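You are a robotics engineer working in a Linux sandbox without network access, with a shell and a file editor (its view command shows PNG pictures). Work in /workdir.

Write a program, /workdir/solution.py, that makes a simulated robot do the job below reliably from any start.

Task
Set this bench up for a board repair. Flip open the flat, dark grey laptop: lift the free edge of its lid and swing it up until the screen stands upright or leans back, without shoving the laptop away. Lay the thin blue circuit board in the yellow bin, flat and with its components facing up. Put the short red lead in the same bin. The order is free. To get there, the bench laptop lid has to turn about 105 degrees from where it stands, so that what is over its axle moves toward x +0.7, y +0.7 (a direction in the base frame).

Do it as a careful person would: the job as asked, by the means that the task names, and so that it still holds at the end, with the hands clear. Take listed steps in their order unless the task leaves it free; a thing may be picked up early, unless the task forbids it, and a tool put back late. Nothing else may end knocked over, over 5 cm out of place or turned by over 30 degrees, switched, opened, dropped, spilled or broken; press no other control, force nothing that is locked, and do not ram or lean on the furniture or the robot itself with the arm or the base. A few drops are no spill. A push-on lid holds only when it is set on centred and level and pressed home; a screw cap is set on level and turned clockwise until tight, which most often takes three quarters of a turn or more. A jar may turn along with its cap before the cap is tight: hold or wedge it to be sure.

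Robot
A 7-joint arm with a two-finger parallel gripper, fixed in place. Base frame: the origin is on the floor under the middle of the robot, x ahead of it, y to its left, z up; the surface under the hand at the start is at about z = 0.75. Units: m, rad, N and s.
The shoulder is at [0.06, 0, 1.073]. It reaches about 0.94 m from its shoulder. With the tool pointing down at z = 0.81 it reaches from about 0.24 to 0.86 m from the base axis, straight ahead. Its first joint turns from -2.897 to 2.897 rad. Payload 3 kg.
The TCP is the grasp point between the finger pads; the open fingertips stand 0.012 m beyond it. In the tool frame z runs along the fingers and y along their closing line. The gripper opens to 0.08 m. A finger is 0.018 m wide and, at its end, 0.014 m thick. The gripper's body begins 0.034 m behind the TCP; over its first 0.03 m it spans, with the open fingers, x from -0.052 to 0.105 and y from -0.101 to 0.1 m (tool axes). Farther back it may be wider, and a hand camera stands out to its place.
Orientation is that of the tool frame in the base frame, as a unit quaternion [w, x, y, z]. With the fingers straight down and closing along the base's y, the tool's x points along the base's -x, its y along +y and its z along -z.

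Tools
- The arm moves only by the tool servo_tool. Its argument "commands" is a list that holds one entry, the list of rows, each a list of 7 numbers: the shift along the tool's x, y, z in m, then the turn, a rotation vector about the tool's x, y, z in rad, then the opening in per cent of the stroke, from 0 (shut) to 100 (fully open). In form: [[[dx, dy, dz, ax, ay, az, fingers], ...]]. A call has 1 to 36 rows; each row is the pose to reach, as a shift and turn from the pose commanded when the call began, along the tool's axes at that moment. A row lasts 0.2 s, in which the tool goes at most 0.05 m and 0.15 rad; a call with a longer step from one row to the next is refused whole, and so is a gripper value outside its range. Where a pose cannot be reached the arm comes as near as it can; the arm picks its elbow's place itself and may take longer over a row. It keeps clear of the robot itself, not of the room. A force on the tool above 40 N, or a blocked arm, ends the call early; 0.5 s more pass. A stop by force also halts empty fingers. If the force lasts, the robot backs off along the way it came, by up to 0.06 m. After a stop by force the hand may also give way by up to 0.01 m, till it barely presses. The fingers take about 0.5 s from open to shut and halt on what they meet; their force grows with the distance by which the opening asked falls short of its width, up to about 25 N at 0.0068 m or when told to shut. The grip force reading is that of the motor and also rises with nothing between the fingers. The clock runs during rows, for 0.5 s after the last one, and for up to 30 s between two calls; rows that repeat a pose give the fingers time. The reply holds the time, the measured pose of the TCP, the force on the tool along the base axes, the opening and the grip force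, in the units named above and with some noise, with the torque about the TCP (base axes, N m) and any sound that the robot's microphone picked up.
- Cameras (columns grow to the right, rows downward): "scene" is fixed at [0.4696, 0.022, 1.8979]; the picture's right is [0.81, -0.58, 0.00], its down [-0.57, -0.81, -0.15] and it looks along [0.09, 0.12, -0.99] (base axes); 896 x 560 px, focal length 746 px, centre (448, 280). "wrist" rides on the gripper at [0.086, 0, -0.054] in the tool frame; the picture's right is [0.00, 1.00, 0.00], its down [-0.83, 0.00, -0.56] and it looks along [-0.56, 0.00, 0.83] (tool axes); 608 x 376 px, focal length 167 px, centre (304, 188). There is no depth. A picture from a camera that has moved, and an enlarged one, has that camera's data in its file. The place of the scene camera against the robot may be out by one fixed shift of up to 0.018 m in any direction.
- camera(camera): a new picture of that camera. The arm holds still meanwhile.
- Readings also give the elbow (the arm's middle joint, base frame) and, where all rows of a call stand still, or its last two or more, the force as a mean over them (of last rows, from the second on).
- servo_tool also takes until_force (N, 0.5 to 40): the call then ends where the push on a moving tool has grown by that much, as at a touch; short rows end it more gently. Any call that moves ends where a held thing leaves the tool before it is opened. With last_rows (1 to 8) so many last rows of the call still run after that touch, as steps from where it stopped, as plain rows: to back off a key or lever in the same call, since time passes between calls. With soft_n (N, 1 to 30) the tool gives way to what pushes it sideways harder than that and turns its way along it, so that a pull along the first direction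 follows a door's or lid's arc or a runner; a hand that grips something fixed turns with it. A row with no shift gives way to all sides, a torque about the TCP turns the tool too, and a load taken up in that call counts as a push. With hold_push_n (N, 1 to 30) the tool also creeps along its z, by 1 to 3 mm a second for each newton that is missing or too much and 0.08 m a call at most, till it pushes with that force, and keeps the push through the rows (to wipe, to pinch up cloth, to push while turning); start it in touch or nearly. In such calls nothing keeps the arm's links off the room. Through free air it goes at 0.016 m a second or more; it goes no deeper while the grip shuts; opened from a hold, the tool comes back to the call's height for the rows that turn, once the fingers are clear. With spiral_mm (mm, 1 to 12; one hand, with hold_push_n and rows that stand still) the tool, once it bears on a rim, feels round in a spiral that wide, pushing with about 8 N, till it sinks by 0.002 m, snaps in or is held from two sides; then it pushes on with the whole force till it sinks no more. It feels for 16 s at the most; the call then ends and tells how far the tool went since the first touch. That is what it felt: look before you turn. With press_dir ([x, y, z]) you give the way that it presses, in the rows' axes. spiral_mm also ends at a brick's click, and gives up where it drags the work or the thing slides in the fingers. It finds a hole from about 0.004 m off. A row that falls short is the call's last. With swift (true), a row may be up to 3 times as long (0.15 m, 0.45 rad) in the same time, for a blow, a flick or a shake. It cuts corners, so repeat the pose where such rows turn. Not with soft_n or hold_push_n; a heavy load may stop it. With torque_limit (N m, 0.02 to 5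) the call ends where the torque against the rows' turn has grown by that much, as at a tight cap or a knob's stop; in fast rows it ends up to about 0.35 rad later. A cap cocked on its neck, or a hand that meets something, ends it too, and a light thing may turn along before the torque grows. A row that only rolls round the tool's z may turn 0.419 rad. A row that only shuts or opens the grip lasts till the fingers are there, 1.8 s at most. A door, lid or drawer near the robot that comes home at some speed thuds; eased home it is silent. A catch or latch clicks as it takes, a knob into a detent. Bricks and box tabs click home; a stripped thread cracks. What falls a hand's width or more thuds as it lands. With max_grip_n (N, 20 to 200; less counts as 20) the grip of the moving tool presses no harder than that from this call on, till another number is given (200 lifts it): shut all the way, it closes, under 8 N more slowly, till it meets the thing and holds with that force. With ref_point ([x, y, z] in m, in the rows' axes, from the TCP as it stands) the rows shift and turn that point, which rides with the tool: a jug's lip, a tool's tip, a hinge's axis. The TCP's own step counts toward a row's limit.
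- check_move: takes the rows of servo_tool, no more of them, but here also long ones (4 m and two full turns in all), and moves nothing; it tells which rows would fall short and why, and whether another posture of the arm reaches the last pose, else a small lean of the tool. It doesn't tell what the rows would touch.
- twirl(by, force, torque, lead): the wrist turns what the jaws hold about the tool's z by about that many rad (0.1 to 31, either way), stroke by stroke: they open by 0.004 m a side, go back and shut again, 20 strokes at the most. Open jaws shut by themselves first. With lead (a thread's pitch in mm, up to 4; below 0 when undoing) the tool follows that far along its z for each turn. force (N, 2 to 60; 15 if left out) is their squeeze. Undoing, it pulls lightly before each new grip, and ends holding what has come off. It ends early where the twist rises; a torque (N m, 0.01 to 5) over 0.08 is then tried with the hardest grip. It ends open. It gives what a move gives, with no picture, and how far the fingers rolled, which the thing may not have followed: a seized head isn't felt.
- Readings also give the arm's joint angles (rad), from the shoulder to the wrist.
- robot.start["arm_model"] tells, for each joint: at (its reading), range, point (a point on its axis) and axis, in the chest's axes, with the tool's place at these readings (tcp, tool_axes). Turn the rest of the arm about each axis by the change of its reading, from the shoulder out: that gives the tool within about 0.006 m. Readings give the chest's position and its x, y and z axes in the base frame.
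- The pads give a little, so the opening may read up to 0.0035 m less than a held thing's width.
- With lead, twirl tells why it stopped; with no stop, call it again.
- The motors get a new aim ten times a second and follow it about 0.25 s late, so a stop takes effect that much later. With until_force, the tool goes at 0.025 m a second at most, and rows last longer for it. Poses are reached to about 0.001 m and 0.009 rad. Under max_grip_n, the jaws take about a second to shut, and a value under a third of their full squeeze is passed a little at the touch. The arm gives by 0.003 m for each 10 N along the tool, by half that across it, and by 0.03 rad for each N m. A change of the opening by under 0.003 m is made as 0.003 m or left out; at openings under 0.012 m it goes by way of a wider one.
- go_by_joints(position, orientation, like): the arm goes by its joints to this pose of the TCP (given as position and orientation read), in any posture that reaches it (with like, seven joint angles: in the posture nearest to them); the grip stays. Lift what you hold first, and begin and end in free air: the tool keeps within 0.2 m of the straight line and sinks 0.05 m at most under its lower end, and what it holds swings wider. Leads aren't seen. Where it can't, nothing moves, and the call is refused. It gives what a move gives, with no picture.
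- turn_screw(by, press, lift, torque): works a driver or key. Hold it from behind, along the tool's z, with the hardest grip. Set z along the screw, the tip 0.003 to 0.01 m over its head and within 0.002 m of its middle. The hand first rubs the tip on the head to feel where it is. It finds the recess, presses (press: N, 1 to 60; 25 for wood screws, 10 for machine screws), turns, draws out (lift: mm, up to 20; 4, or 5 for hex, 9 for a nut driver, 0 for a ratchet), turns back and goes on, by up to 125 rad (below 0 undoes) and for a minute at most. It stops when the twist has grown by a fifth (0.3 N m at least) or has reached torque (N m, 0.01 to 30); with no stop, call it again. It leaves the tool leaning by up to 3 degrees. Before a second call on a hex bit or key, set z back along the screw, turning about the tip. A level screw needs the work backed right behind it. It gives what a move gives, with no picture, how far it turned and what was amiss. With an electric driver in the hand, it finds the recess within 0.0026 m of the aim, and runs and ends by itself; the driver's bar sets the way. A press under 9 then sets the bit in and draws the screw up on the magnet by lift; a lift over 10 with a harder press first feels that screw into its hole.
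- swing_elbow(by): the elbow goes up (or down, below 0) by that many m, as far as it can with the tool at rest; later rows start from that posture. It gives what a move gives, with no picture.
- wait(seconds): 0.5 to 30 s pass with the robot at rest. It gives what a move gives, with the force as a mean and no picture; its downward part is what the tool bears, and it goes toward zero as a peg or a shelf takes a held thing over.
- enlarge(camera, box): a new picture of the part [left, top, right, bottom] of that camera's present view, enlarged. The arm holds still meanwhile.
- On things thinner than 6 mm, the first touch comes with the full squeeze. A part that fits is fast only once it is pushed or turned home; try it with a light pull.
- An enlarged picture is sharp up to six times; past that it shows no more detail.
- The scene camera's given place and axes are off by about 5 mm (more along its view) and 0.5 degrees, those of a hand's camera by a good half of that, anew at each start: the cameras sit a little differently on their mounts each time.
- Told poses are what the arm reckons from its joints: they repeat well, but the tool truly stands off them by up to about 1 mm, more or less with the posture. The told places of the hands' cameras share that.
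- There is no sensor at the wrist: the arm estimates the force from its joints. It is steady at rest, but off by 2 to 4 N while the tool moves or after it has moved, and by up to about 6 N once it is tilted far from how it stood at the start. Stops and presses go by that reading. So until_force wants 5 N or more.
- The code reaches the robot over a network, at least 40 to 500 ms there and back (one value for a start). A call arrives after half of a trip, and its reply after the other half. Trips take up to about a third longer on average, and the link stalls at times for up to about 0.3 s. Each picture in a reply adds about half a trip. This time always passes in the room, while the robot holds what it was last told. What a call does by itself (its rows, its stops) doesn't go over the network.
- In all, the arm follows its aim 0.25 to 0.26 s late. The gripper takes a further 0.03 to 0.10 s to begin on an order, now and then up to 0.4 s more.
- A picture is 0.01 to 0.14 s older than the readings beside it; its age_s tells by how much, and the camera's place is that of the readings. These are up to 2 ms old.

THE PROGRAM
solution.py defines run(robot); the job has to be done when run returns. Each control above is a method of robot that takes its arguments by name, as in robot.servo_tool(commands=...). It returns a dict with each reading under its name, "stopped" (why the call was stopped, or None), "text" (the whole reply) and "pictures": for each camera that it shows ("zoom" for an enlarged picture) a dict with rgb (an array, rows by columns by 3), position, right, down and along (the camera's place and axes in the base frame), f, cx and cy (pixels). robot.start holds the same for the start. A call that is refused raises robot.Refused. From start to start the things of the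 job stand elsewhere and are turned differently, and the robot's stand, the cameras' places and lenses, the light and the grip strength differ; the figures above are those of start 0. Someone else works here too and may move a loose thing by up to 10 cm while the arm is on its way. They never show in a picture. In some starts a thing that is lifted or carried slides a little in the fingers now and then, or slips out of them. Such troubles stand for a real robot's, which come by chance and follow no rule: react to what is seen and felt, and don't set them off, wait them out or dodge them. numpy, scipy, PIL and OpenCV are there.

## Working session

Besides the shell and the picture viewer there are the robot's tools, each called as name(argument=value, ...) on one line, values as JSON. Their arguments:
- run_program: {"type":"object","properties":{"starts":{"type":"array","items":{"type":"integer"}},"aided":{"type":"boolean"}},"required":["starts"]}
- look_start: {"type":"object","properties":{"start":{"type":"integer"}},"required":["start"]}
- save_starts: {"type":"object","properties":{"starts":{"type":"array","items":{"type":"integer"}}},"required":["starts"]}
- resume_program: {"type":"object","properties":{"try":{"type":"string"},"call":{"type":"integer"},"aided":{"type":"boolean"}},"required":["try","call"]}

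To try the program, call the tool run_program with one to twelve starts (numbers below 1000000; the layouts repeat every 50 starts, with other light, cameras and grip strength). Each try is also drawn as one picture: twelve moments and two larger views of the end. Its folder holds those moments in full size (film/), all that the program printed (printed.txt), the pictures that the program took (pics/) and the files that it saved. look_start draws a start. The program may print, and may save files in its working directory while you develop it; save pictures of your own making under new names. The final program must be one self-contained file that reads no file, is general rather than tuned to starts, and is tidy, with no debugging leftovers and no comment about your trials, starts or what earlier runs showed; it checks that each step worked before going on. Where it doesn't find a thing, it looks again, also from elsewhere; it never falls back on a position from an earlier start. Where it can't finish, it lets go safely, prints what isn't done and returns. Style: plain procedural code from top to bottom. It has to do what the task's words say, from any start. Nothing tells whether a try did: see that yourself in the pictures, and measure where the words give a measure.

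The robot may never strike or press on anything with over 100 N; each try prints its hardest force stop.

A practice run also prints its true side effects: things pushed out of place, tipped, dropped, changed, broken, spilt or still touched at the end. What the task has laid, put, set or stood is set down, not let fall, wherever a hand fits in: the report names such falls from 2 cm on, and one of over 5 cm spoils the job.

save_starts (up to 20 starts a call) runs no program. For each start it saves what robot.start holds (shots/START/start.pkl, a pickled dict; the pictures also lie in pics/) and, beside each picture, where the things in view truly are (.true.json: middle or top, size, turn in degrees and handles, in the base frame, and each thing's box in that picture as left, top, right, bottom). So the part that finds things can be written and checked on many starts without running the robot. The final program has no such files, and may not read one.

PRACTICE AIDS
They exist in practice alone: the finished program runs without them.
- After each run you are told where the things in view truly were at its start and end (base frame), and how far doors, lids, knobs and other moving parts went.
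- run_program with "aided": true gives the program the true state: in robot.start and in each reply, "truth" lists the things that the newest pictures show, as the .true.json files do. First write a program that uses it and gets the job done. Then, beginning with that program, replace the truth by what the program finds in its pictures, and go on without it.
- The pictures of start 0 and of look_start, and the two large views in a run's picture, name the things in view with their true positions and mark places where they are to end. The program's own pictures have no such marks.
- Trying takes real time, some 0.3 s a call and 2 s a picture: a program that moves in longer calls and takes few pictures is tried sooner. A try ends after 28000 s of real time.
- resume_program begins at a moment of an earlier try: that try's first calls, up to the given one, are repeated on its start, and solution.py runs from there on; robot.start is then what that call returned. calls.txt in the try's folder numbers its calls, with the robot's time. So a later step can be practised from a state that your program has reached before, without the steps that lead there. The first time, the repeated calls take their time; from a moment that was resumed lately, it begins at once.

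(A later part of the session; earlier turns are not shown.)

```bash
cd /workdir && cat src/5_job.py; cat mk.sh
```

```text
# ---------------------------------------------------------------- looking round

def look_at(robot, target, height, tilt=0.0):
    """Take a picture from as nearly over a place as the arm and the shelf allow."""
    edge, boxes = WORLD["edge"], obstacles()
    points = np.vstack([hand_points(ARM["opening"]), ARM["load"]])
    depth, side, _ = to_local(edge, target[:3])
    home, frame = to_local(edge, ARM["point"][0])[1], tool_frame(edge[3] + np.pi, tilt)
    depths = np.maximum(depth - np.array([0.06, 0.075, 0.09, 0.11, 0.13, 0.16, 0.3]), 0.1 if holding() else 0)
    sides = np.r_[np.linspace(side, home, 11), side - 0.03, side + 0.03]
    places = to_world(edge, grid(depths, sides).reshape(-1, 3)) + height * UP
    for place in sorted(places, key=lambda place: np.linalg.norm(place - target[:3])):
        if arm_fits([(place, frame)], boxes) and room([(place, frame)], points, boxes) > 0.025:
            travel(robot, place, frame)
            return look(robot)
    raise Setback("there is no place to look from")


def along_bench(*sides):
    """Places on the bench at these distances to the left of the bin."""
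    middle = to_local(WORLD["edge"], WORLD["bin"][:3])[1]
    return [to_world(WORLD["edge"], [0.2, middle + side, 0]) for side in sides]


def survey(robot):
    """Find the bench's edge, the bin, the laptop and what else is in the way."""
    picture, shoulder = look(robot), ARM["point"][0]
    ahead, height = bearing(ARM["place"] - shoulder), ARM["place"][2]
    for swing in (0, -0.6, 0.6, -1.2, 1.2, None):
        if locate(picture, "bin", ARM["place"], 0.9):
            find_edge(picture, WORLD["bin"])
        if "edge" in WORLD:
            break
        if swing is None:
            raise Setback("the bench with the yellow bin is not in sight")
        place = np.r_[(shoulder + 0.42 * heading(ahead + swing))[:2], height]
        travel(robot, place, tool_frame(ahead + swing + np.pi))
        picture = look(robot)
    picture = look_at(robot, along_bench(0)[0], 0.3)
    locate(picture, "bin", WORLD["bin"], 0.15)
    find_edge(picture, WORLD["bin"])
    for name in ("laptop", *SMALL_THINGS):
        locate(picture, name, WORLD["bin"], 0.6)
    find_clutter(picture)
    return True


def find_bin(robot):
    """Look for the bin from beside it, where a thing in the hand doesn't hide it."""
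    for target in along_bench(-0.2, 0, 0.2):
        if locate(look_at(robot, target, 0.2), "bin", WORLD["bin"], 0.15):
            return
    raise Setback("the bin is not in sight")


def find(robot, name):
    """Look for a small thing where it was last, then in the bin and along the bench."""
    last, targets = WORLD.pop(name, WORLD["bin"]), [to_world(WORLD["bin"], [0.06, 0, 0])]
    if not in_bin(last):
        targets.insert(0, last)
    for target in targets + along_bench(-0.25, 0, -0.5, 0.3, 0.6):
        picture = look_at(robot, target, 0.22)
        if abs(to_local(WORLD["bin"], ARM["place"])[1]) < 0.2:
            locate(picture, "bin", WORLD["bin"], 0.12)
        if locate(picture, name, target, 0.35):
            return
    raise Setback(f"the {name} is not in sight")


# ---------------------------------------------------------------- the board and the lead

def holding():
    return ARM["held"] is not None and ARM["opening"] > ARM["held"]["width"] - 0.0045


def let_go(robot, opening):
    ARM.update(held=None, load=np.zeros((0, 3)))
    set_grip(robot, opening)


def hover_over(robot, name):
    """Bring the fingers just over a thing, planning anew until it is seen where it was planned."""
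    for tolerance in (0.002, 0.002, 0.003, 0.004, 0.004):
        planned = WORLD[name]
        grasp = plan_grasp(name, planned) or plan_drag(name, planned)
        place, frame = grasp["place"], grasp["frame"]
        set_grip(robot, grasp["opening"])
        travel(robot, place + HOVER * UP, frame)
        if not locate(look(robot), name, planned, 0.12):
            break
        if gap_between(planned, WORLD[name]) < tolerance:
            move(robot, [(place + 0.02 * UP, frame)], 0.02)
            pose, share = settle(look(robot), name, planned, 0.004)
            least, slack = (0.3, 0.009) if name == "lead" else (0.5, 0.005)     # the lead may show nearly end-on
            if share > least and gap_between(planned, pose) < slack:
                return grasp
            WORLD["missed"].append((name, grasp["number"]))
            break
    raise Setback(f"the {name} is not where it was seen")


def drag(robot, touch):
    """Draw a thing that the fingers can't close on into the open, under the fingertips."""
    place, frame, shift = touch["place"], touch["frame"], touch["shift"]
    if feel(robot, place - 0.004 * UP - ARM["aim"][0]):
        pressed = ARM["aim"][0] - 0.001 * UP
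        move(robot, [(pressed, frame), (pressed + shift, frame)], 0.004)
        WORLD[touch["name"]] += np.r_[shift, 0]
    move(robot, [(ARM["aim"][0] + HOVER * UP, frame)], 0.015)


def pick_up(robot, grasp):
    name, place, frame = grasp["name"], grasp["place"], grasp["frame"]
    move(robot, [(place + 0.005 * UP, frame)], 0.005, until_force=8)
    feel(robot, -0.009 * UP)
    move(robot, [(ARM["aim"][0] + (-0.0003 if grasp["width"] == SIZE["board"][1] else 0.0006) * UP, frame)])
    set_grip(robot, 0)
    if abs(ARM["opening"] - grasp["width"]) > 0.0045:
        WORLD["missed"].append((name, grasp["number"]))
        let_go(robot, grasp["opening"])
        raise Setback(f"the fingers missed the {name}")
    ARM.update(held=grasp, load=grasp["load"])
    move(robot, [(grasp["place"] + HOVER * UP, frame)], 0.012)
    check_hold(look(robot))


def check_hold(picture):
    """See how the held thing droops in the fingers, and whether it has slid too far to go into the bin."""
    held = ARM["held"]
    if not holding():
        raise Setback(f"the {held['name']} slipped out")
    pinch = np.array([0, 0, TIP - 0.004])

    def shifted(points, droop, slide=0.0, across=0.0):
        return pinch + (points - pinch - [slide, across, 0]) @ turn([0, droop, 0]).T

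    def solids_of(change):
        return [ARM["place"] + shifted(part, *change) @ ARM["frame"].T for part in held["parts"]]

    if held["fit"]:
        picture = dict(picture, **colours(picture["rgb"]))
        doubts = [0.15, 0.006, 0.002]
        (droop, slide, _), share = fit_outline(picture, COLOUR[held["name"]], solids_of, np.zeros(3), doubts)
        slack = 1 + 0.15 * WORLD["slid"].count(held["name"])      # what shows at every grasp is the camera's error
        held["fit"] = share > 0.5 / slack and abs(slide) < 0.006 * slack and abs(droop) < 0.3
        if held["fit"]:
            ARM["load"] = np.vstack([held["load"], shifted(held["load"], droop)])
        else:
            WORLD["slid"].append(held["name"])


def lay_on_bench(robot):
    """Put the held thing down in the open, to take it better."""
    held = ARM["held"]
    place, frame, rest = plan_rest(held)
    travel(robot, place + HOVER * UP, frame)
    move(robot, [(place + 0.005 * UP, frame)], 0.015)
    feel(robot, -0.006 * UP)
    let_go(robot, held["opening"])
    WORLD[held["name"]] = rest
    move(robot, [(place + HOVER * UP, frame)], 0.02)


def approach_bin(robot, opening):
    """Bring the held thing before the bin and look at both; returns the way in, or None if it isn't held for that."""
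    for attempt in range(2):
        if attempt:
            find_bin(robot)
        way = plan_set_down(opening)
        if way is None:
            return None
        travel(robot, *way[0])
        picture = look(robot)
        check_hold(picture)
        pose, share = settle(picture, "bin", WORLD["bin"], 0.006)
        if share > 0.19 and gap_between(pose, WORLD["bin"]) < 0.012:      # only its near corner is in view
            WORLD["bin"] = pose
            break
    return plan_set_down(opening)


def lay_in_bin(robot):
    """Carry the held thing over the bin's low wall and release it at the floor; False if it isn't held for that."""
    held, opening = ARM["held"], min(STROKE, ARM["opening"] + 0.01)
    way = approach_bin(robot, opening)
    if way is None:
        return False
    before, above, low = way
    travel(robot, *before)
    move(robot, [above, (low[0] + 0.015 * UP, low[1])], 0.02)
    if not servo(robot, [low], 0.005, until_force=7) and np.linalg.norm(ARM["place"] - low[0]) > 0.008:
        raise Setback(ARM["stopped"] or "the arm fell short in the bin")
    if not holding():
        raise Setback(f"the {held['name']} slipped out")
    let_go(robot, opening)
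    WORLD["fallen"].discard(held["name"])
    del WORLD[held["name"]]
    move(robot, [above], 0.015)
    move(robot, [before])
    return True


def stow(robot, name):
    """One round of work on the board or the lead; True once it is seen lying in the bin."""
    if not holding():
        let_go(robot, STROKE)
        find(robot, name)
        if in_bin(WORLD[name]):
            return True
        grasp = hover_over(robot, name)
        if "shift" in grasp:
            drag(robot, grasp)
            return False
        pick_up(robot, grasp)
    if not lay_in_bin(robot):
        lay_on_bench(robot)
    return False


def free_hand(robot):
    if holding():
        lay_on_bench(robot)
    return True


# ---------------------------------------------------------------- the laptop

def measure_laptop(robot):
    """Note the laptop's pose and its lid's angle, which shows best from in front of a corner."""
    for target in along_bench(0.3, 0.6, -0.3):
        if "laptop" not in WORLD:
            locate(look_at(robot, target, 0.3), "laptop", target, 0.4)
    if "laptop" not in WORLD:
        raise Setback("the laptop is not in sight")
    for side in (-0.22, 0.22, -0.1):
        picture = look_at(robot, to_world(WORLD["laptop"], [-0.055, side, 0]), 0.3, -0.15)
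        if fit_laptop(picture) or locate(picture, "laptop", WORLD["laptop"], 0.15) and fit_laptop(picture):
            return
    raise Setback("the laptop's lid can't be made out")


def unhook(robot, stance):
    """Take the finger off the lid and out to the side, wherever the lid has got to."""
    laptop, (place, frame) = WORLD["laptop"], ARM["aim"]
    arm = to_local(laptop, place + frame @ [0, stance[0] * STROKE / 2, TIP]) - lid_point(0, 0)
    WORLD["lid"] = np.arctan2(arm[2], -arm[0]) + 0.01 / HOOK_RADIUS        # the lid rests on the finger's edge
    off = turn(UP * laptop[3]) @ turn([0, WORLD["lid"], 0]) @ [0, 0, -np.clip(0.02 * WORLD["lid"], 0, 0.015)]
    out = stance[0] * heading(laptop[3] + np.pi / 2)
    away = 0.05 * (UP if WORLD["lid"] < 0.8 else -heading(laptop[3]))
    move(robot, [(place + shift, frame) for shift in (off, off + 0.035 * out, off + 0.04 * out + away)], 0.02)


def pry_lid(robot, stance):
    """Wedge a fingertip into the crack under the lid and lift the lid a little."""
    WORLD["pries"] += 1
    below = HINGE_HEIGHT - 0.001 - LID_GAP_HEIGHT
    place, frame = hook_pose(stance, 0, -0.008, below)
    travel(robot, place + 0.06 * UP, frame)
    pose, share = settle(look(robot), "laptop", WORLD["laptop"], 0.01)
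    if share < 0.6 or gap_between(pose, WORLD["laptop"]) > 0.02:
        raise Setback("the laptop is not where it was seen")
    WORLD["laptop"] = pose
    (place, frame), inward = hook_pose(stance, 0, -0.008, below), -stance[0] * heading(pose[3] + np.pi / 2)
    move(robot, [(place + 0.04 * UP, frame), (place - 0.005 * UP, frame)], 0.015)
    feel(robot, -0.009 * UP)
    error = np.clip(ARM["place"][2] - place[2] + 0.0095, -0.002, 0.002) + (0.001, 0, -0.001)[WORLD["pries"] % 3]
    move(robot, [(place + error * UP, frame)] * 2)
    if feel(robot, 0.016 * inward, 0.0006):
        offset = ARM["aim"][0] + 0.0008 * inward - place
        angles = np.radians([0, 0.3, 0.8, 1.6, 3, 4.5, 6, 7.5, 9, 10])
        way = [hook_pose(stance, angle, -0.008, below) for angle in angles]
        servo(robot, [(p + offset, f) for p, f in way])
    unhook(robot, stance)


def swing_lid(robot, stance):
    """Put a finger well under the raised lid and swing the lid up and back."""
    start = WORLD["lid"]
    overlap = min((HOOK_RADIUS * start - 0.006) / 2, 0.013)
    goal = LID_GOAL if overlap > 0.007 else np.radians(14)
    travel(robot, *hook_pose(stance, start, -0.045, -0.005))
    move(robot, [hook_pose(stance, start, -0.01, 0.004 + overlap)], 0.02)
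    if servo(robot, [hook_pose(stance, start, overlap, 0.004)], 0.004, until_force=7):
        angles = np.linspace(start, goal, int((goal - start) / 0.045) + 2)
        servo(robot, [hook_pose(stance, angle, overlap) for angle in angles])
    unhook(robot, stance)


def open_laptop(robot):
    """One round of work on the lid; True once it is seen to lean back."""
    set_grip(robot, STROKE)
    measure_laptop(robot)
    if WORLD["lid"] > LID_GOAL - np.radians(7):
        return True
    stance = plan_stance(WORLD["lid"])
    if WORLD["lid"] < LID_SHUT:
        pry_lid(robot, stance)
    else:
        swing_lid(robot, stance)
    return False


# ---------------------------------------------------------------- the job

def back_off(robot):
    """After a setback, rise clear of whatever the hand is near."""
    if ARM["held"] is not None and not holding():
        WORLD["fallen"].add(ARM["held"]["name"])
        WORLD[ARM["held"]["name"]] = np.r_[ARM["place"][:2], BENCH, 0]
        ARM.update(held=None, load=np.zeros((0, 3)))
    rise = BENCH + (0.15 if in_bin(ARM["place"]) else 0.09) - ARM["place"][2]
    if rise > 0:
        servo(robot, [(ARM["aim"][0] + rise * UP, ARM["aim"][1])], 0.015)


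def persist(robot, rounds, step, *arguments):
    """Repeat a step until it reports that its result stands."""
    for _ in range(rounds):
        try:
            if step(robot, *arguments):
                return True
        except (Setback, robot.Refused) as trouble:
            print(f"Setback: {trouble}")
            back_off(robot)
    return False


def work(robot):
    """Go through the three parts of the job; returns those that are not seen to be done."""
    parts = {"lay the board in the bin": (stow, "board"), "put the lead in the bin": (stow, "lead"),
             "open the laptop": (open_laptop,)}
    undone = list(parts)
    if "clutter" in WORLD or persist(robot, 3, survey):
        for part, step in parts.items():
            if persist(robot, 10, *step):
                undone.remove(part)
            elif not persist(robot, 3, free_hand):
                break
    return undone


def run(robot):
    WORLD.clear()
    WORLD.update(missed=[], slid=[], fallen=set(), pries=0, lid=0.0)
    load_arm(robot.start)
    work(robot)
    undone = work(robot)           # the second pass sees that it all still holds, and mends what doesn't
    if holding():
        feel(robot, (BENCH - ARM["place"][2]) * UP, 0.004)
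        let_go(robot, ARM["held"]["opening"])
        back_off(robot)
    undone += [f"set the {name} down (it slipped and lies where it fell)" for name in sorted(WORLD["fallen"])]
    print("Not done: " + ", ".join(undone) + "." if undone else "The bench is set up.")
#!/bin/bash
cd /workdir; cat src/1_head.py src/2_arm.py src/3_see.py src/4_plan.py src/5_job.py > solution.py
if [ "$1" = dev ]; then cat src/9_dev.py >> solution.py; echo "$2" >> solution.py; fi
python3 -m py_compile solution.py; python3 -m pyflakes solution.py 2>/dev/null | head
```

```bash
cd /workdir && cat src/3_see.py; cat src/9_dev.py; cat st.py tr.sh show.py vt.py; cat t25.py
```

```text
# ---------------------------------------------------------------- pictures

def project(picture, points):
    offsets = points - picture["position"]
    depth = np.maximum(offsets @ picture["along"], 0.005)[..., None]
    slopes = offsets @ np.column_stack([picture["right"], picture["down"]]) / depth
    return picture["f"] * slopes + [picture["cx"], picture["cy"]]


def sample(image, pixels):
    """An image's values at some pixels; NaN beyond its border."""
    return map_coordinates(image, [pixels[..., 1] - 0.5, pixels[..., 0] - 0.5], order=1, cval=np.nan)


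def silhouette(picture, solids):
    mask = np.zeros(picture["rgb"].shape[:2], np.uint8)
    for solid in solids:
        cv2.fillConvexPoly(mask, cv2.convexHull(project(picture, solid).astype(np.int32)), 1)
    return mask > 0


def colours(rgb):
    """Images that are high where a picture has one or another colour."""
    rgb = rgb.astype(np.float32) / WORLD.get("tint", 1)
    red, green, blue = np.moveaxis(rgb / (rgb.max(-1, keepdims=True) + 25), -1, 0)
    dark, warm = -np.log(rgb.mean(-1) + 10), red - blue
    return dict(
        dark=dark, warm=warm, slate=dark - 4 * warm,
        yellow=np.clip((np.minimum(red, green) - blue - 0.1) / 0.25, 0, 1),
        blue=np.clip((blue - np.maximum(red, green) - 0.08) / 0.25, 0, 1),
        cool=np.clip((blue - np.minimum(red, green) + 0.4) / 0.4, 0, 1),
        green=np.clip((green - np.maximum(red, blue) - 0.05) / 0.15, 0, 1),
        red=np.clip((red - green - np.maximum(green - blue, 0) - 0.08) / 0.3, 0, 1))


def develop(picture):
    """A wrist picture with its colour images, which are blank where the hand is in the way."""
    place, frame = ARM["place"], ARM["frame"]
    finger = np.vstack([corners([-0.01, -0.001, -0.007], [0.01, 0.015, TIP + 0.001]),
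                        corners([-0.012, 0.011, -0.036], [0.012, 0.026, -0.025])]) + [0, ARM["opening"] / 2, 0]
    hand = [finger, finger * [1, -1, 1], corners([-0.018, -0.2, -0.07], [0.018, 0.2, -0.035])]
    hidden = silhouette(picture, [place + part @ frame.T for part in hand])
    return dict(picture, position=picture["position"] + frame @ ARM["lens_shift"],
                **colours(np.where(hidden[..., None], np.nan, picture["rgb"])))


def outline_steps(picture, colour, solids, reach):
    """By how much a colour is stronger just inside than just outside, all round some convex solids."""
    pixels, normals, borders = [], [], []
    for solid in solids:
        hull = project(picture, solid)
        hull = hull[cv2.convexHull(hull.astype(np.float32), returnPoints=False)[:, 0]]
        sides = np.roll(hull, -1, 0) - hull
        lengths = np.linalg.norm(sides, axis=1) + 1e-9
        outward, ends = sides[:, ::-1] * [1, -1] / lengths[:, None], np.cumsum(lengths)
        marks = (np.arange(120) + 0.5) / 120 * ends[-1]
        side = np.searchsorted(ends, marks)
        pixels.append(hull[side] + sides[side] * (1 - (ends[side] - marks) / lengths[side])[:, None])
        normals.append(outward[side])
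        borders.append((outward, (hull * outward).sum(1)))
    pixels, offsets = np.vstack(pixels), reach * np.array([0.25, 0.55, 1.0])[:, None, None] * np.vstack(normals)
    steps = (sample(picture[colour], pixels - offsets) - sample(picture[colour], pixels + offsets)).mean(0)
    steps = steps[~np.any([((pixels + offsets[-1]) @ outward.T < levels).all(1) for outward, levels in borders], 0)]
    seen = steps[np.isfinite(steps)]
    return np.pad(seen, (0, max(1, int(0.75 * len(steps)) - len(seen))))       # a quarter may be hidden


def fit_outline(picture, colour, solids_of, guess, doubt):
    """The numbers near a guess that put solids on their outline, and the share of it that matches."""
    def mismatch(numbers, reach):
        return -np.tanh(outline_steps(picture, colour, solids_of(numbers), reach)).mean()

    pixels = [project(picture, np.vstack(solids_of(guess + change))) for change in (0, *np.diag(doubt))]
    widest = max(np.median(np.linalg.norm(moved - pixels[0], axis=1)) for moved in pixels[1:]) + 2
    for reach in np.geomspace(widest, 2, 4):
        simplex = np.vstack([guess, guess + np.diag(doubt) * 0.5 * reach / widest])
        guess = minimize(mismatch, guess, (reach,), "Nelder-Mead",
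                         options=dict(initial_simplex=simplex, maxfev=25 * len(guess))).x
    return guess, np.mean(outline_steps(picture, colour, solids_of(guess), 3) > 0.12)


def calibrate(picture):
    """Find how the hand camera sits on its mount, from where it shows the open fingers' pads.

    In the brightest values of several pictures the pads stay dark, while dark things behind them fade.
    """
    pad = corners([-0.0095, 0.0002, -0.0042], [0.008, 0.0102, 0.0102]) + [0, STROKE / 2, 0]

    def pads(shift):
        return [ARM["place"] + (pad * [1, side, 1] - shift) @ ARM["frame"].T for side in (1, -1)]

    ARM["views"].append(picture["rgb"])
    picture = dict(picture, **colours(np.max(ARM["views"], 0)))
    fits = [fit_outline(picture, "dark", pads, guess, [0.004] * 3) for guess in corners([-0.003] * 3, [0.003] * 3)]
    ARM["lens_shift"] = max(fits, key=lambda fit: fit[1])[0]


def look(robot):
    picture = robot.camera(camera="wrist")["pictures"]["wrist"]
    if len(ARM["views"]) < 6 and ARM["opening"] > STROKE - 0.001:
        calibrate(picture)
    return develop(picture)


# ---------------------------------------------------------------- finding things

def shape(name):
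    """The convex parts of a thing that show its colour."""
    if name == "lead":
        ring = np.array([[0, 0.0034 * np.cos(a), 0.005 + 0.0034 * np.sin(a)] for a in np.arange(8) * np.pi / 4])
        return [np.vstack([ring + [end * 0.0135, 0, 0], ring + [end * 0.0545, 0, 0]]) for end in (-1, 1)]
    low, high = bounds(name)
    if name == "bin":
        lip = np.array([0, 0.004, 0])
        return [np.vstack([corners(low + lip, high - lip), corners(low + 0.113 * UP, high - 0.002 * UP)])]
    return [corners(low, high)]


def solids_at(name, pose):
    return [to_world(pose, part) for part in shape(name)]


def in_bin(places):
    return "bin" in WORLD and (np.abs(to_local(WORLD["bin"], places[..., :3])[..., :2]) < BIN_INSIDE).all(-1)


def colour_of(name, inside_bin):
    return "cool" if name == "board" and inside_bin else COLOUR[name]      # the bin's light dulls the blue


def grid(xs, ys):
    return np.stack(np.meshgrid(xs, ys, [0.0], indexing="ij"), -1)[:, :, 0]


def square(reach, cell):
    steps = np.arange(-int(reach / cell), int(reach / cell) + 1) * cell
    return grid(steps, steps)


def search(picture, name, near, reach):
    """Rough poses near a place at which a thing's colour fills its footprint and little else."""
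    cell, border = {"board": (0.004, 0.012), "lead": (0.0025, 0.012)}.get(name, (0.008, 0.025))
    half = np.array([0.055, 0.0055]) if name == "lead" else SIZE[name][:2] / 2
    places, window = np.r_[near[:2], BENCH] + square(reach + 0.1, cell), square(np.linalg.norm(half + border), cell)
    pixels = project(picture, places + (0.005 if name == "lead" else SIZE[name][2]) * UP)
    view = np.where(in_bin(places), *(sample(picture[colour_of(name, inside)], pixels) for inside in (True, False)))
    if "edge" in WORLD:
        view[np.abs(to_local(WORLD["edge"], places)[..., 0] - 0.27) > 0.3] = np.nan
    if name == "laptop":
        view = np.clip(view - np.nanmedian(picture["dark"]), -0.2, 0.6)
    view, best, angles = np.nan_to_num(view), np.zeros(view.shape), np.zeros(view.shape)
    for angle in np.arange(30) * np.pi / 30:
        local = np.abs(window @ turn(UP * angle))[..., :2]
        inside = (local < half).all(-1) & (local[..., 0] > (0.013 if name == "lead" else -1))
        around = (local < half + border).all(-1) & ~inside
        score = cv2.filter2D(view, -1, inside / inside.sum() - around / around.sum(), borderType=cv2.BORDER_CONSTANT)
        angles[score > best] = angle
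        best = np.maximum(best, score)
    poses, least = [], max(0.1, 0.5 * best.max())
    swings = np.arange(6) * np.pi / 6 if name == "bin" else [0]
    while len(poses) < 3 * len(swings) and best.max() > least:
        peak = np.unravel_index(best.argmax(), best.shape)
        poses += [np.r_[places[peak], angles[peak] + swing] for swing in swings]
        best[np.linalg.norm(places - places[peak], axis=-1) < 0.5 * half.max()] = 0
    return poses


def settle(picture, name, pose, doubt):
    """A rough pose moved onto the thing's outline, and the share of the outline that is seen."""
    def solids_of(change):
        return solids_at(name, pose + np.insert(change, 2, 0))

    doubts = [doubt, doubt, 2 * doubt / SIZE[name].max()]
    change, share = fit_outline(picture, colour_of(name, in_bin(pose)), solids_of, np.zeros(3), doubts)
    return pose + np.insert(change, 2, 0), share


def facing(picture, name, pose):
    """Of the two headings that an outline allows, the right one; None for a board that lies face down."""
    both = [pose, pose + [0, 0, 0, np.pi]]
    if name != "board":
        inward = WORLD["edge"][3] if "edge" in WORLD else bearing(pose)
        return max(both, key=lambda way: np.cos(way[3] - inward))
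    block = TERMINAL_AT + skin(TERMINAL * [-0.5, -0.5, 0], TERMINAL * [0.5, 0.5, 1], 0.003)
    views = [sample(picture["green"], project(picture, to_world(way, block))) for way in both]
    green = np.nan_to_num(views, nan=0.2 if name in WORLD else 0).mean(1)      # a finger may hide the block
    return both[np.argmax(green)] if max(green) > 0.1 else None


def locate(picture, name, near, reach):
    """Note a thing's pose if the picture shows it near a place; True if it does."""
    fits = []
    for pose in search(picture, name, near, reach) + ([WORLD[name]] if name in WORLD else []):
        level = BENCH + BIN_FLOOR * (name in SMALL_THINGS and in_bin(pose))
        fits.append(settle(picture, name, np.r_[pose[:2], level, pose[3]], 0.07 * SIZE[name][0]))
    for pose, share in sorted(fits, key=lambda fit: -fit[1]):
        unmoved = name in SMALL_THINGS and name in WORLD and gap_between(pose, WORLD[name]) < 0.012
        pose = facing(picture, name, pose)
        if share > LEAST_MATCH[name] * (0.75 if unmoved else 1) and pose is not None:
            WORLD[name] = pose
            return True
    return False


def find_edge(picture, inside):
    """Note the bench's front edge, where the warm top ends between a place on it and the robot, and the top's tint."""
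    depths, best = np.arange(-0.6, -0.08, 0.004), (0.015, None)
    ground = grid(depths, np.linspace(-0.6, 0.6, 60))
    for angle in bearing(inside) + np.radians(np.arange(-75, 75, 0.5)):
        pose = np.r_[inside[:3], angle]
        warm = sample(picture["warm"], project(picture, to_world(pose, ground)))
        steps = np.nan_to_num(np.clip(warm[2:] - warm[:-2], -0.08, 0.08)).mean(1)
        if steps.max() > best[0]:
            best = steps.max(), np.r_[to_world(pose, [depths[steps.argmax() + 1], 0, 0]), angle]
    if best[1] is not None:
        WORLD["edge"] = best[1]
        pixels = project(picture, to_world(best[1], grid([0.02, 0.04], np.linspace(-0.5, 0.5, 60))))
        tint = np.array([np.nanmedian(sample(plane.astype(float), pixels)) for plane in cv2.split(picture["rgb"])])
        WORLD["tint"] = (tint / tint.max()).astype(np.float32)


def find_clutter(picture):
    """Note boxes round the dark things on the bench that are no part of the job."""
    known = [to_world(WORLD[name], corners(bounds(name)[0] - 0.01, bounds(name)[1] + 0.01))
             for name in SIZE if name in WORLD]
    ground = grid(np.arange(0.012, 0.5, 0.004), np.arange(-0.9, 0.9, 0.004))
    dark = np.where(silhouette(picture, known), np.nan, picture["dark"]) - np.nanmedian(picture["dark"])
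    mask = (sample(dark, project(picture, to_world(WORLD["edge"], ground))) > 0.9).astype(np.uint8)
    mask = cv2.morphologyEx(mask, cv2.MORPH_OPEN, np.ones((5, 5)))
    WORLD["clutter"] = []
    for column, row, columns, rows, area in cv2.connectedComponentsWithStats(mask)[2][1:]:
        if area > 250:
            low, high = ground[row, column], ground[row + rows - 1, column + columns - 1]
            WORLD["clutter"].append((WORLD["edge"], low, high + CLUTTER_HEIGHT * UP))


def lid_solid(pose, angle):
    plate = corners([0, -SIZE["laptop"][1] / 2, -0.001], [SIZE["laptop"][0], SIZE["laptop"][1] / 2, 0.005])
    return to_world(pose, [lid_point(angle, *corner) for corner in plate])


def fit_laptop(picture):
    """Note the laptop's pose and its lid's angle if the picture shows it near its known pose; True if it does."""
    pose, base = WORLD["laptop"], corners(bounds("laptop")[0], bounds("laptop")[1] - 0.009 * UP)

    def solids_of(numbers):
        moved = pose + np.insert(numbers[:3], 2, 0)
        return [to_world(moved, base), lid_solid(moved, numbers[3])]

    pad_shows = np.mean(outline_steps(picture, "dark", [to_world(pose, corners(*TRACKPAD))], 6) < -0.1) > 0.7
    guesses = np.outer(np.radians(np.arange(15, 126, 1.5) if pad_shows else np.arange(0, 27, 1.5)), [0, 0, 0, 1])
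    scores = np.array([np.tanh(4 * outline_steps(picture, "slate", solids_of(guess), 5)).mean() for guess in guesses])
    peaks = [i for i in np.argsort(-scores) if scores[i] == scores[max(0, i - 2):i + 3].max()]
    fits = [fit_outline(picture, "slate", solids_of, guesses[i], [0.012, 0.012, 0.06, 0.04]) for i in peaks[:4]]
    numbers, share = max(fits, key=lambda fit: fit[1] + 0.07 * (abs(fit[0][3] - WORLD["lid"]) < 0.06))
    if share > LEAST_MATCH["laptop"]:
        WORLD.update(laptop=pose + np.insert(numbers[:3], 2, 0), lid=numbers[3])
    return share > LEAST_MATCH["laptop"]


# ---- development logging
import pickle, time
_run = run
np.set_printoptions(precision=4, suppress=True, linewidth=200)
class _Spy:
    def __init__(s, robot): s.r = robot; s.start = robot.start; s.Refused = robot.Refused; s.log = [('start', {}, robot.start)]; s.f = open('trace.txt', 'w')
    def __getattr__(s, n):
        def call(**kw):
            try: r = getattr(s.r, n)(**kw)
            except s.Refused as e:
                _say('REFUSED', n, e, ARM['joints'], kw.get('like')); raise
            s.log.append((n, kw, r))
            import inspect
            who = '<'.join(f.function for f in inspect.stack(0)[1:5])
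            line = f"{len(s.log)-1} {n} {who} cpu={time.process_time():.0f}"
            if 'position' in r: line += f" t={r['time_s']} p={r['position']} F={r['contact_force']} op={r['opening']} q={np.round(r['joint angles'],2).tolist()}"
            if 'like' in kw: line += f" dq={np.abs(np.array(kw['like'])-r['joint angles']).max():.2f} dp={np.linalg.norm(np.array(kw['position'])-r['position']):.4f}"
            line += ''.join(f" [{k}: {v}]" for k, v in r.items() if v and (k == 'stopped' or 'reach' in k or 'sound' in k or 'hear' in k))
            print(line, file=s.f, flush=True)
            if n in ('camera', 'enlarge'): s.truth = r.get('truth')
            return r
        return call
def run(robot):
    global SPY
    SPY = spy = _Spy(robot); spy.truth = robot.start.get('truth')
    try: _run(spy)
    finally:
        for _, _, r in spy.log:
            for p in r['pictures'].values():
                if 'rgb' in p: p['png'] = cv2.imencode('.png', p.pop('rgb'))[1]
        pickle.dump(spy.log, open('log.pkl', 'wb'))

_NAMES={'motor driver board':'board','red spliced lead':'lead','yellow parts bin 901':'bin','bench laptop lid':'laptop'}
def _T():
    W={}
    for t in SPY.truth or []:
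        n=_NAMES.get(t['name'])
        if n in('board','lead'): W[n]=np.r_[t['centre'][:2],t['foot_top_z'][0],np.radians(t['yaw'])]; W[n+'_raw']=t
        if n=='bin': W[n]=np.r_[t['top'][:2],BENCH,np.radians(t['yaw']+90)]
        if n=='laptop':
            a=bearing(t['axis'])-np.pi/2; W[n]=np.r_[(np.array(t['pivot'])-0.115*heading(a))[:2],BENCH,a]; W['lid']=np.radians(t['now'])
    return W
def _say(*a): print('   #',*a,file=SPY.f,flush=True)
def _err(n,a):
    b=_T().get(n)
    if b is None: return 'pose %s'%a
    l=to_local(b,a[:3]); return 'err %.1f %.1f %.1f'%(l[0]*1000,l[1]*1000,(np.degrees(a[3]-b[3])+90)%180-90)
def _wrap(name,show):
    f=globals()[name]
    def g(*a,**k):
        del _fits[:]; t=time.process_time(); r=f(*a,**k); s=show(r,*a,**k)
        if s: _say(name,s,'(%.1fs)'%(time.process_time()-t))
        return r
    globals()[name]=g
_fits=[]; _fo=fit_outline
def fit_outline(*a):
    r=_fo(*a); _fits.append(r); return r
_se=settle
def settle(p,n,pose,doubt):
    import sys
    r=_se(p,n,pose,doubt)
    if sys._getframe(1).f_code.co_name!='locate': _say('settle',n,_err(n,r[0]),'share %.2f gap %.1f'%(r[1],1000*gap_between(pose,r[0])))
    return r
_wrap('locate',lambda r,p,n,*a: f"{n} {r} {_err(n,WORLD[n]) if r else ''} share {max([f[1] for f in _fits],default=0):.2f} z={ARM['place'][2]-BENCH:.2f}")
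_wrap('fit_laptop',lambda r,*a: f"{r} {_err('laptop',WORLD['laptop'])} lid {np.degrees(WORLD.get('lid',np.nan)):.1f}/{np.degrees(_T().get('lid',np.nan)):.1f} shares {[(round(np.degrees(f[0][3])),round(float(f[1]),2)) for f in _fits]} at {WORLD['laptop']}")
def _hold(r,p):
    t=_T().get(ARM['held']['name']+'_raw'); b=max(_fits,key=lambda fit: fit[1] - 2 * abs(fit[0][0]) - 0.1 * abs(fit[0][1]),default=None)
    return f"ok {ARM['held']['fit']} fit {b} load centre {ARM['held']['load'].mean(0)} true {t and (t['centre']-ARM['place'])@ARM['frame']} tilt {t and t['tilt']}"
_wrap('check_hold',_hold)
_wrap('plan_grasp',lambda r,n,p,only_fit=False: not only_fit and f"{n} {r and {k:r[k] for k in ('place','opening','fit')}} {r and r['frame'][:,2]}")
_wrap('plan_drag',lambda r,n,p: f"{r['frame'][:,2]} {to_local(p,r['place'])} {r['shift']} from {p}")
_wrap('plan_set_down',lambda r,*a: f"{r and to_local(WORLD['bin'],r[2][0])} {r and r[2][1][:,2]@turn(UP*WORLD['bin'][3])}")
_wrap('plan_stance',lambda r,*a: f"{r[0]} {np.degrees(r[1:])}")
_wrap('calibrate',lambda r,*a: f"{ARM['lens_shift']} {max(f[1] for f in _fits):.2f}")
_wrap('find_clutter',lambda r,*a: f"edge {WORLD['edge']} {[(l[:2],h[:2]) for _,l,h in WORLD['clutter']]}")
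_bo=back_off
def back_off(robot):
    import sys
    _say('SETBACK',sys.exc_info()[1]); _bo(robot)
import re,sys,glob,collections,numpy as np
D=collections.defaultdict(list)
for pat in sys.argv[1:]:
  for f in sorted(glob.glob(f'runs/{pat}*/trace.txt')):
    run=f.split('/')[1]; n=0
    for l in open(f):
        w=l.split()
        if w[0].isdigit(): n=int(w[0]); continue
        m=re.search(r'# (locate|settle) (\w+) (True|False)? ?(?:err (\S+) (\S+) (\S+))?.*share (\S+)',l)
        if m:
            e=[abs(float(x)) for x in m.groups()[3:6]] if m[4] else [0,0,0]
            z=re.search(r'z=(\S+)',l); z=('hi' if float(z[1])>0.15 else 'lo') if z else ''
            D[(m[1],m[2],m[3] or '',z)].append((float(m[7]),*e,f'{run}:{n}'))
        m=re.search(r'# fit_laptop (\w+) (?:err (\S+) (\S+) (\S+))?.*? lid (\S+)/(\S+) shares (\[.*?\]) at',l)
        if m and m[6]!='nan':
            t=float(m[6]); S=eval(m[7]); good=max([s for a,s in S if abs(a-t)<4],default=0); bad=max([s for a,s in S if abs(a-t)>=4],default=0)
            D[('lid','shut' if t<2 else 'crack' if t<20 else 'open',m[1],'')].append((good,abs(float(m[5])-t),bad-good,max(abs(float(m[2])),abs(float(m[3]))),f'{run}:{n}'))
        if 'SETBACK' in l or 'REFUSED' in l: print(run,n,l.strip()[:150])
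for k,v in sorted(D.items()):
    print(k,len(v),'low',[(x[0],x[-1]) for x in sorted(v)[:2]],'hi',max(v)[0],'| worst',[(round(x[i],2),x[-1]) for i in (1,2,3) for x in [max(v,key=lambda x:x[i])]])
#!/bin/bash
# compact trace: tr.sh run from to
sed -e 's/ q=\[[^]]*\]//' -e 's/servo_tool servo</s </' -e 's/go_by_joints travel/g /' -e 's/the force on the tool changed by as much.*/FORCE]/' -e 's/ dq=0.0[0-9] dp=0.00[01][0-9]//' -e 's/array//g' -e 's/np.float64//g' -e 's/ cpu=[0-9]*//' -e 's/<persist//' -e 's/<run//g' runs/$1/trace.txt | awk -v a=${2:-0} -v b=${3:-9999} '$1 ~ /^[0-9]+$/ {n=$1} n>=a && n<=b' | cut -c1-230
from vt import *
import sys
out=[];lab=[]
for a in sys.argv[1:]:
  run,idx=a.split(':'); idx=[int(x) for x in idx.split(',')]
  for i,k,p,W in replay(run):
    if i in idx: out.append(p['rgb']); lab.append(f'{run}:{i}')
sheet(out,2,'pics/show.png',labels=lab)
# offline helpers for vision tests
from tools import *
import time
src=''.join(open(f'src/{n}').read() for n in ('1_head.py','2_arm.py','3_see.py','4_plan.py','5_job.py'))
exec(src)
NAMES={'motor driver board':'board','red spliced lead':'lead','yellow parts bin 901':'bin','bench laptop lid':'laptop'}
def tposes(T):
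    W={}
    for t in (T.values() if isinstance(T,dict) else T or []):
        n=NAMES.get(t['name'])
        if n in('board','lead'): W[n]=np.r_[t['centre'][:2],t['foot_top_z'][0],np.radians(t['yaw'])]
        if n=='bin': W[n]=np.r_[t['top'][:2],BENCH,np.radians(t['yaw']+90)]
        if n=='laptop':
            a=bearing(t['axis'])-np.pi/2; W[n]=np.r_[(np.array(t['pivot'])-0.115*heading(a))[:2],BENCH,a]; W['lid']=np.radians(t['now'])
    return W
def draw(pic,solids,k=1,im=None,col=(255,0,255)):
    if im is None: im=cv2.resize(np.ascontiguousarray(pic['rgb']),None,fx=k,fy=k,interpolation=cv2.INTER_CUBIC)
    for s in solids: cv2.polylines(im,[cv2.convexHull((project(pic,s)*k*16-8).astype(np.int32))],True,col,1,cv2.LINE_AA,4)
    return im
def replay(run):
    """yield (idx, kind, raw picture, truth poses) with ARM set as at that time"""
    L=rlog(run); load_arm(L[0][2]); WORLD.clear()
    for i,(n,kw,r) in enumerate(L):
        if 'position' in r: note(r)
        for k,p in r['pictures'].items():
            if k!='scene' and kw.get('camera')!='scene': yield i,k,p,tposes(r.get('truth'))
from vt import *
Ws=pickle.load(open('worlds.pkl','rb')); W0=Ws[0]
print([ (s,to_local(W['laptop'],W['edge'][:3])[0].round(3)) for s,W in Ws.items()])
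d,T=load(0); load_arm(d); print(ARM['range'])
lap=np.array([0.315,0.491,BENCH,np.pi/4]); edge=np.r_[to_world(lap,[-0.175,0,0]),lap[3]]
WORLD.update(laptop=lap,edge=edge,bin=np.array([0.633,0.399,BENCH,np.radians(53)]),lead=np.array([0.878,0.09,BENCH,np.radians(19)]),lid=0,missed=[],clutter=[(lap,np.array([0,-1.05,0]),np.array([0.19,-0.735,0.045]))])
g=plan_grasp('lead',WORLD['lead']); print(g['place'],g['frame'],g['fit'])
p,f=g['place']+HOVER*UP,g['frame']; ARM.update(held=g,load=g['load'],place=p,frame=f,joints=posture(p,f)); print(ARM['joints'])
p,f,rest=plan_rest(g); print(p,rest,posture(p,f,ARM['joints']),posture(p,f))
```

```bash
cd /workdir && ls; ls runs 2>/dev/null | tail -15
```

```text
__pycache__
body.py
exp_br.py
exp_drag.py
exp_hold.py
hard_board.pkl
hard_lead.pkl
kin.py
lib0.py
mk.sh
mklid.py
mkworlds.py
pics
runs
shots
show.py
solution.py
src
st.py
start0
t1.py
t10.py
t11.py
t12.py
t13.py
t14.py
t15.py
t16.py
t17.py
t18.py
t19.py
t2.py
t20.py
t21.py
t22.py
t23.py
t24.py
t25.py
t3.py
t4.py
t5.py
t6.py
t7.py
t8.py
t9.py
tools.py
tr.sh
vt.py
worlds.pkl
021_start152
021_start153
022_start155
022_start158
022_start167
023_start20
023_start21
023_start22
023_start23
023_start24
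023_start25
023_start26
023_start27
023_start28
023_start29
```

```bash
cd /workdir && cp solution.py solution_023.py && ./mk.sh dev && cat runs/023_start29/printed.txt
```

```text
Setback: a pose is out of reach
Setback: a pose is out of reach
Setback: a pose is out of reach
Setback: a pose is out of reach
Setback: a pose is out of reach
Setback: a pose is out of reach
Setback: a pose is out of reach
Setback: a pose is out of reach
Setback: a pose is out of reach
Setback: a pose is out of reach
Setback: a pose is out of reach
Setback: a pose is out of reach
Setback: a pose is out of reach
Setback: a pose is out of reach
Setback: a pose is out of reach
Setback: a pose is out of reach
Setback: a pose is out of reach
Setback: a pose is out of reach
Setback: a pose is out of reach
Setback: a pose is out of reach
Setback: a pose is out of reach
Setback: a pose is out of reach
Setback: a pose is out of reach
Setback: a pose is out of reach
Setback: a pose is out of reach
Setback: a pose is out of reach
Not done: lay the board in the bin, put the lead in the bin, open the laptop.
```

run_program(starts=[29], aided=true)

```text
start 29: the program ran to its end; ended at 184 s after 105 calls; force stops 0; side effects: none; picture: runs/025_start29/film.png
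truly, at the start (base frame, m): bench laptop lid middle [0.315, 0.491, 0.774], turned to -0.0 degrees (shut 0.0, open 125.0); motor driver board middle [0.477, 0.235, 0.756], turned 179.0 degrees; yellow parts bin 901 top [0.633, 0.399, 0.754], turned -37.0 degrees; red spliced lead middle [0.878, 0.09, 0.755], turned -161.0 degrees; yellow parts bin middle [0.633, 0.399, 0.81], turned -37.0 degrees
truly, at the end (base frame, m): bench laptop lid middle [0.417, 0.594, 0.883], turned to 104.2 degrees (shut 0.0, open 125.0); motor driver board middle [0.64, 0.396, 0.76], turned 143.0 degrees; yellow parts bin 901 top [0.633, 0.399, 0.754], turned -37.0 degrees; red spliced lead middle [0.589, 0.346, 0.759], turned 143.0 degrees; bench laptop middle [0.314, 0.491, 0.759], turned -45.0 degrees; yellow parts bin middle [0.633, 0.399, 0.81], turned -37.0 degrees
truly, parts that move: bench laptop lid turns from 0 (shut) to 125 (open) degrees: -0 at the start, -0 to 104.2 on the way, 104.2 at the end
The bench is set up.
```

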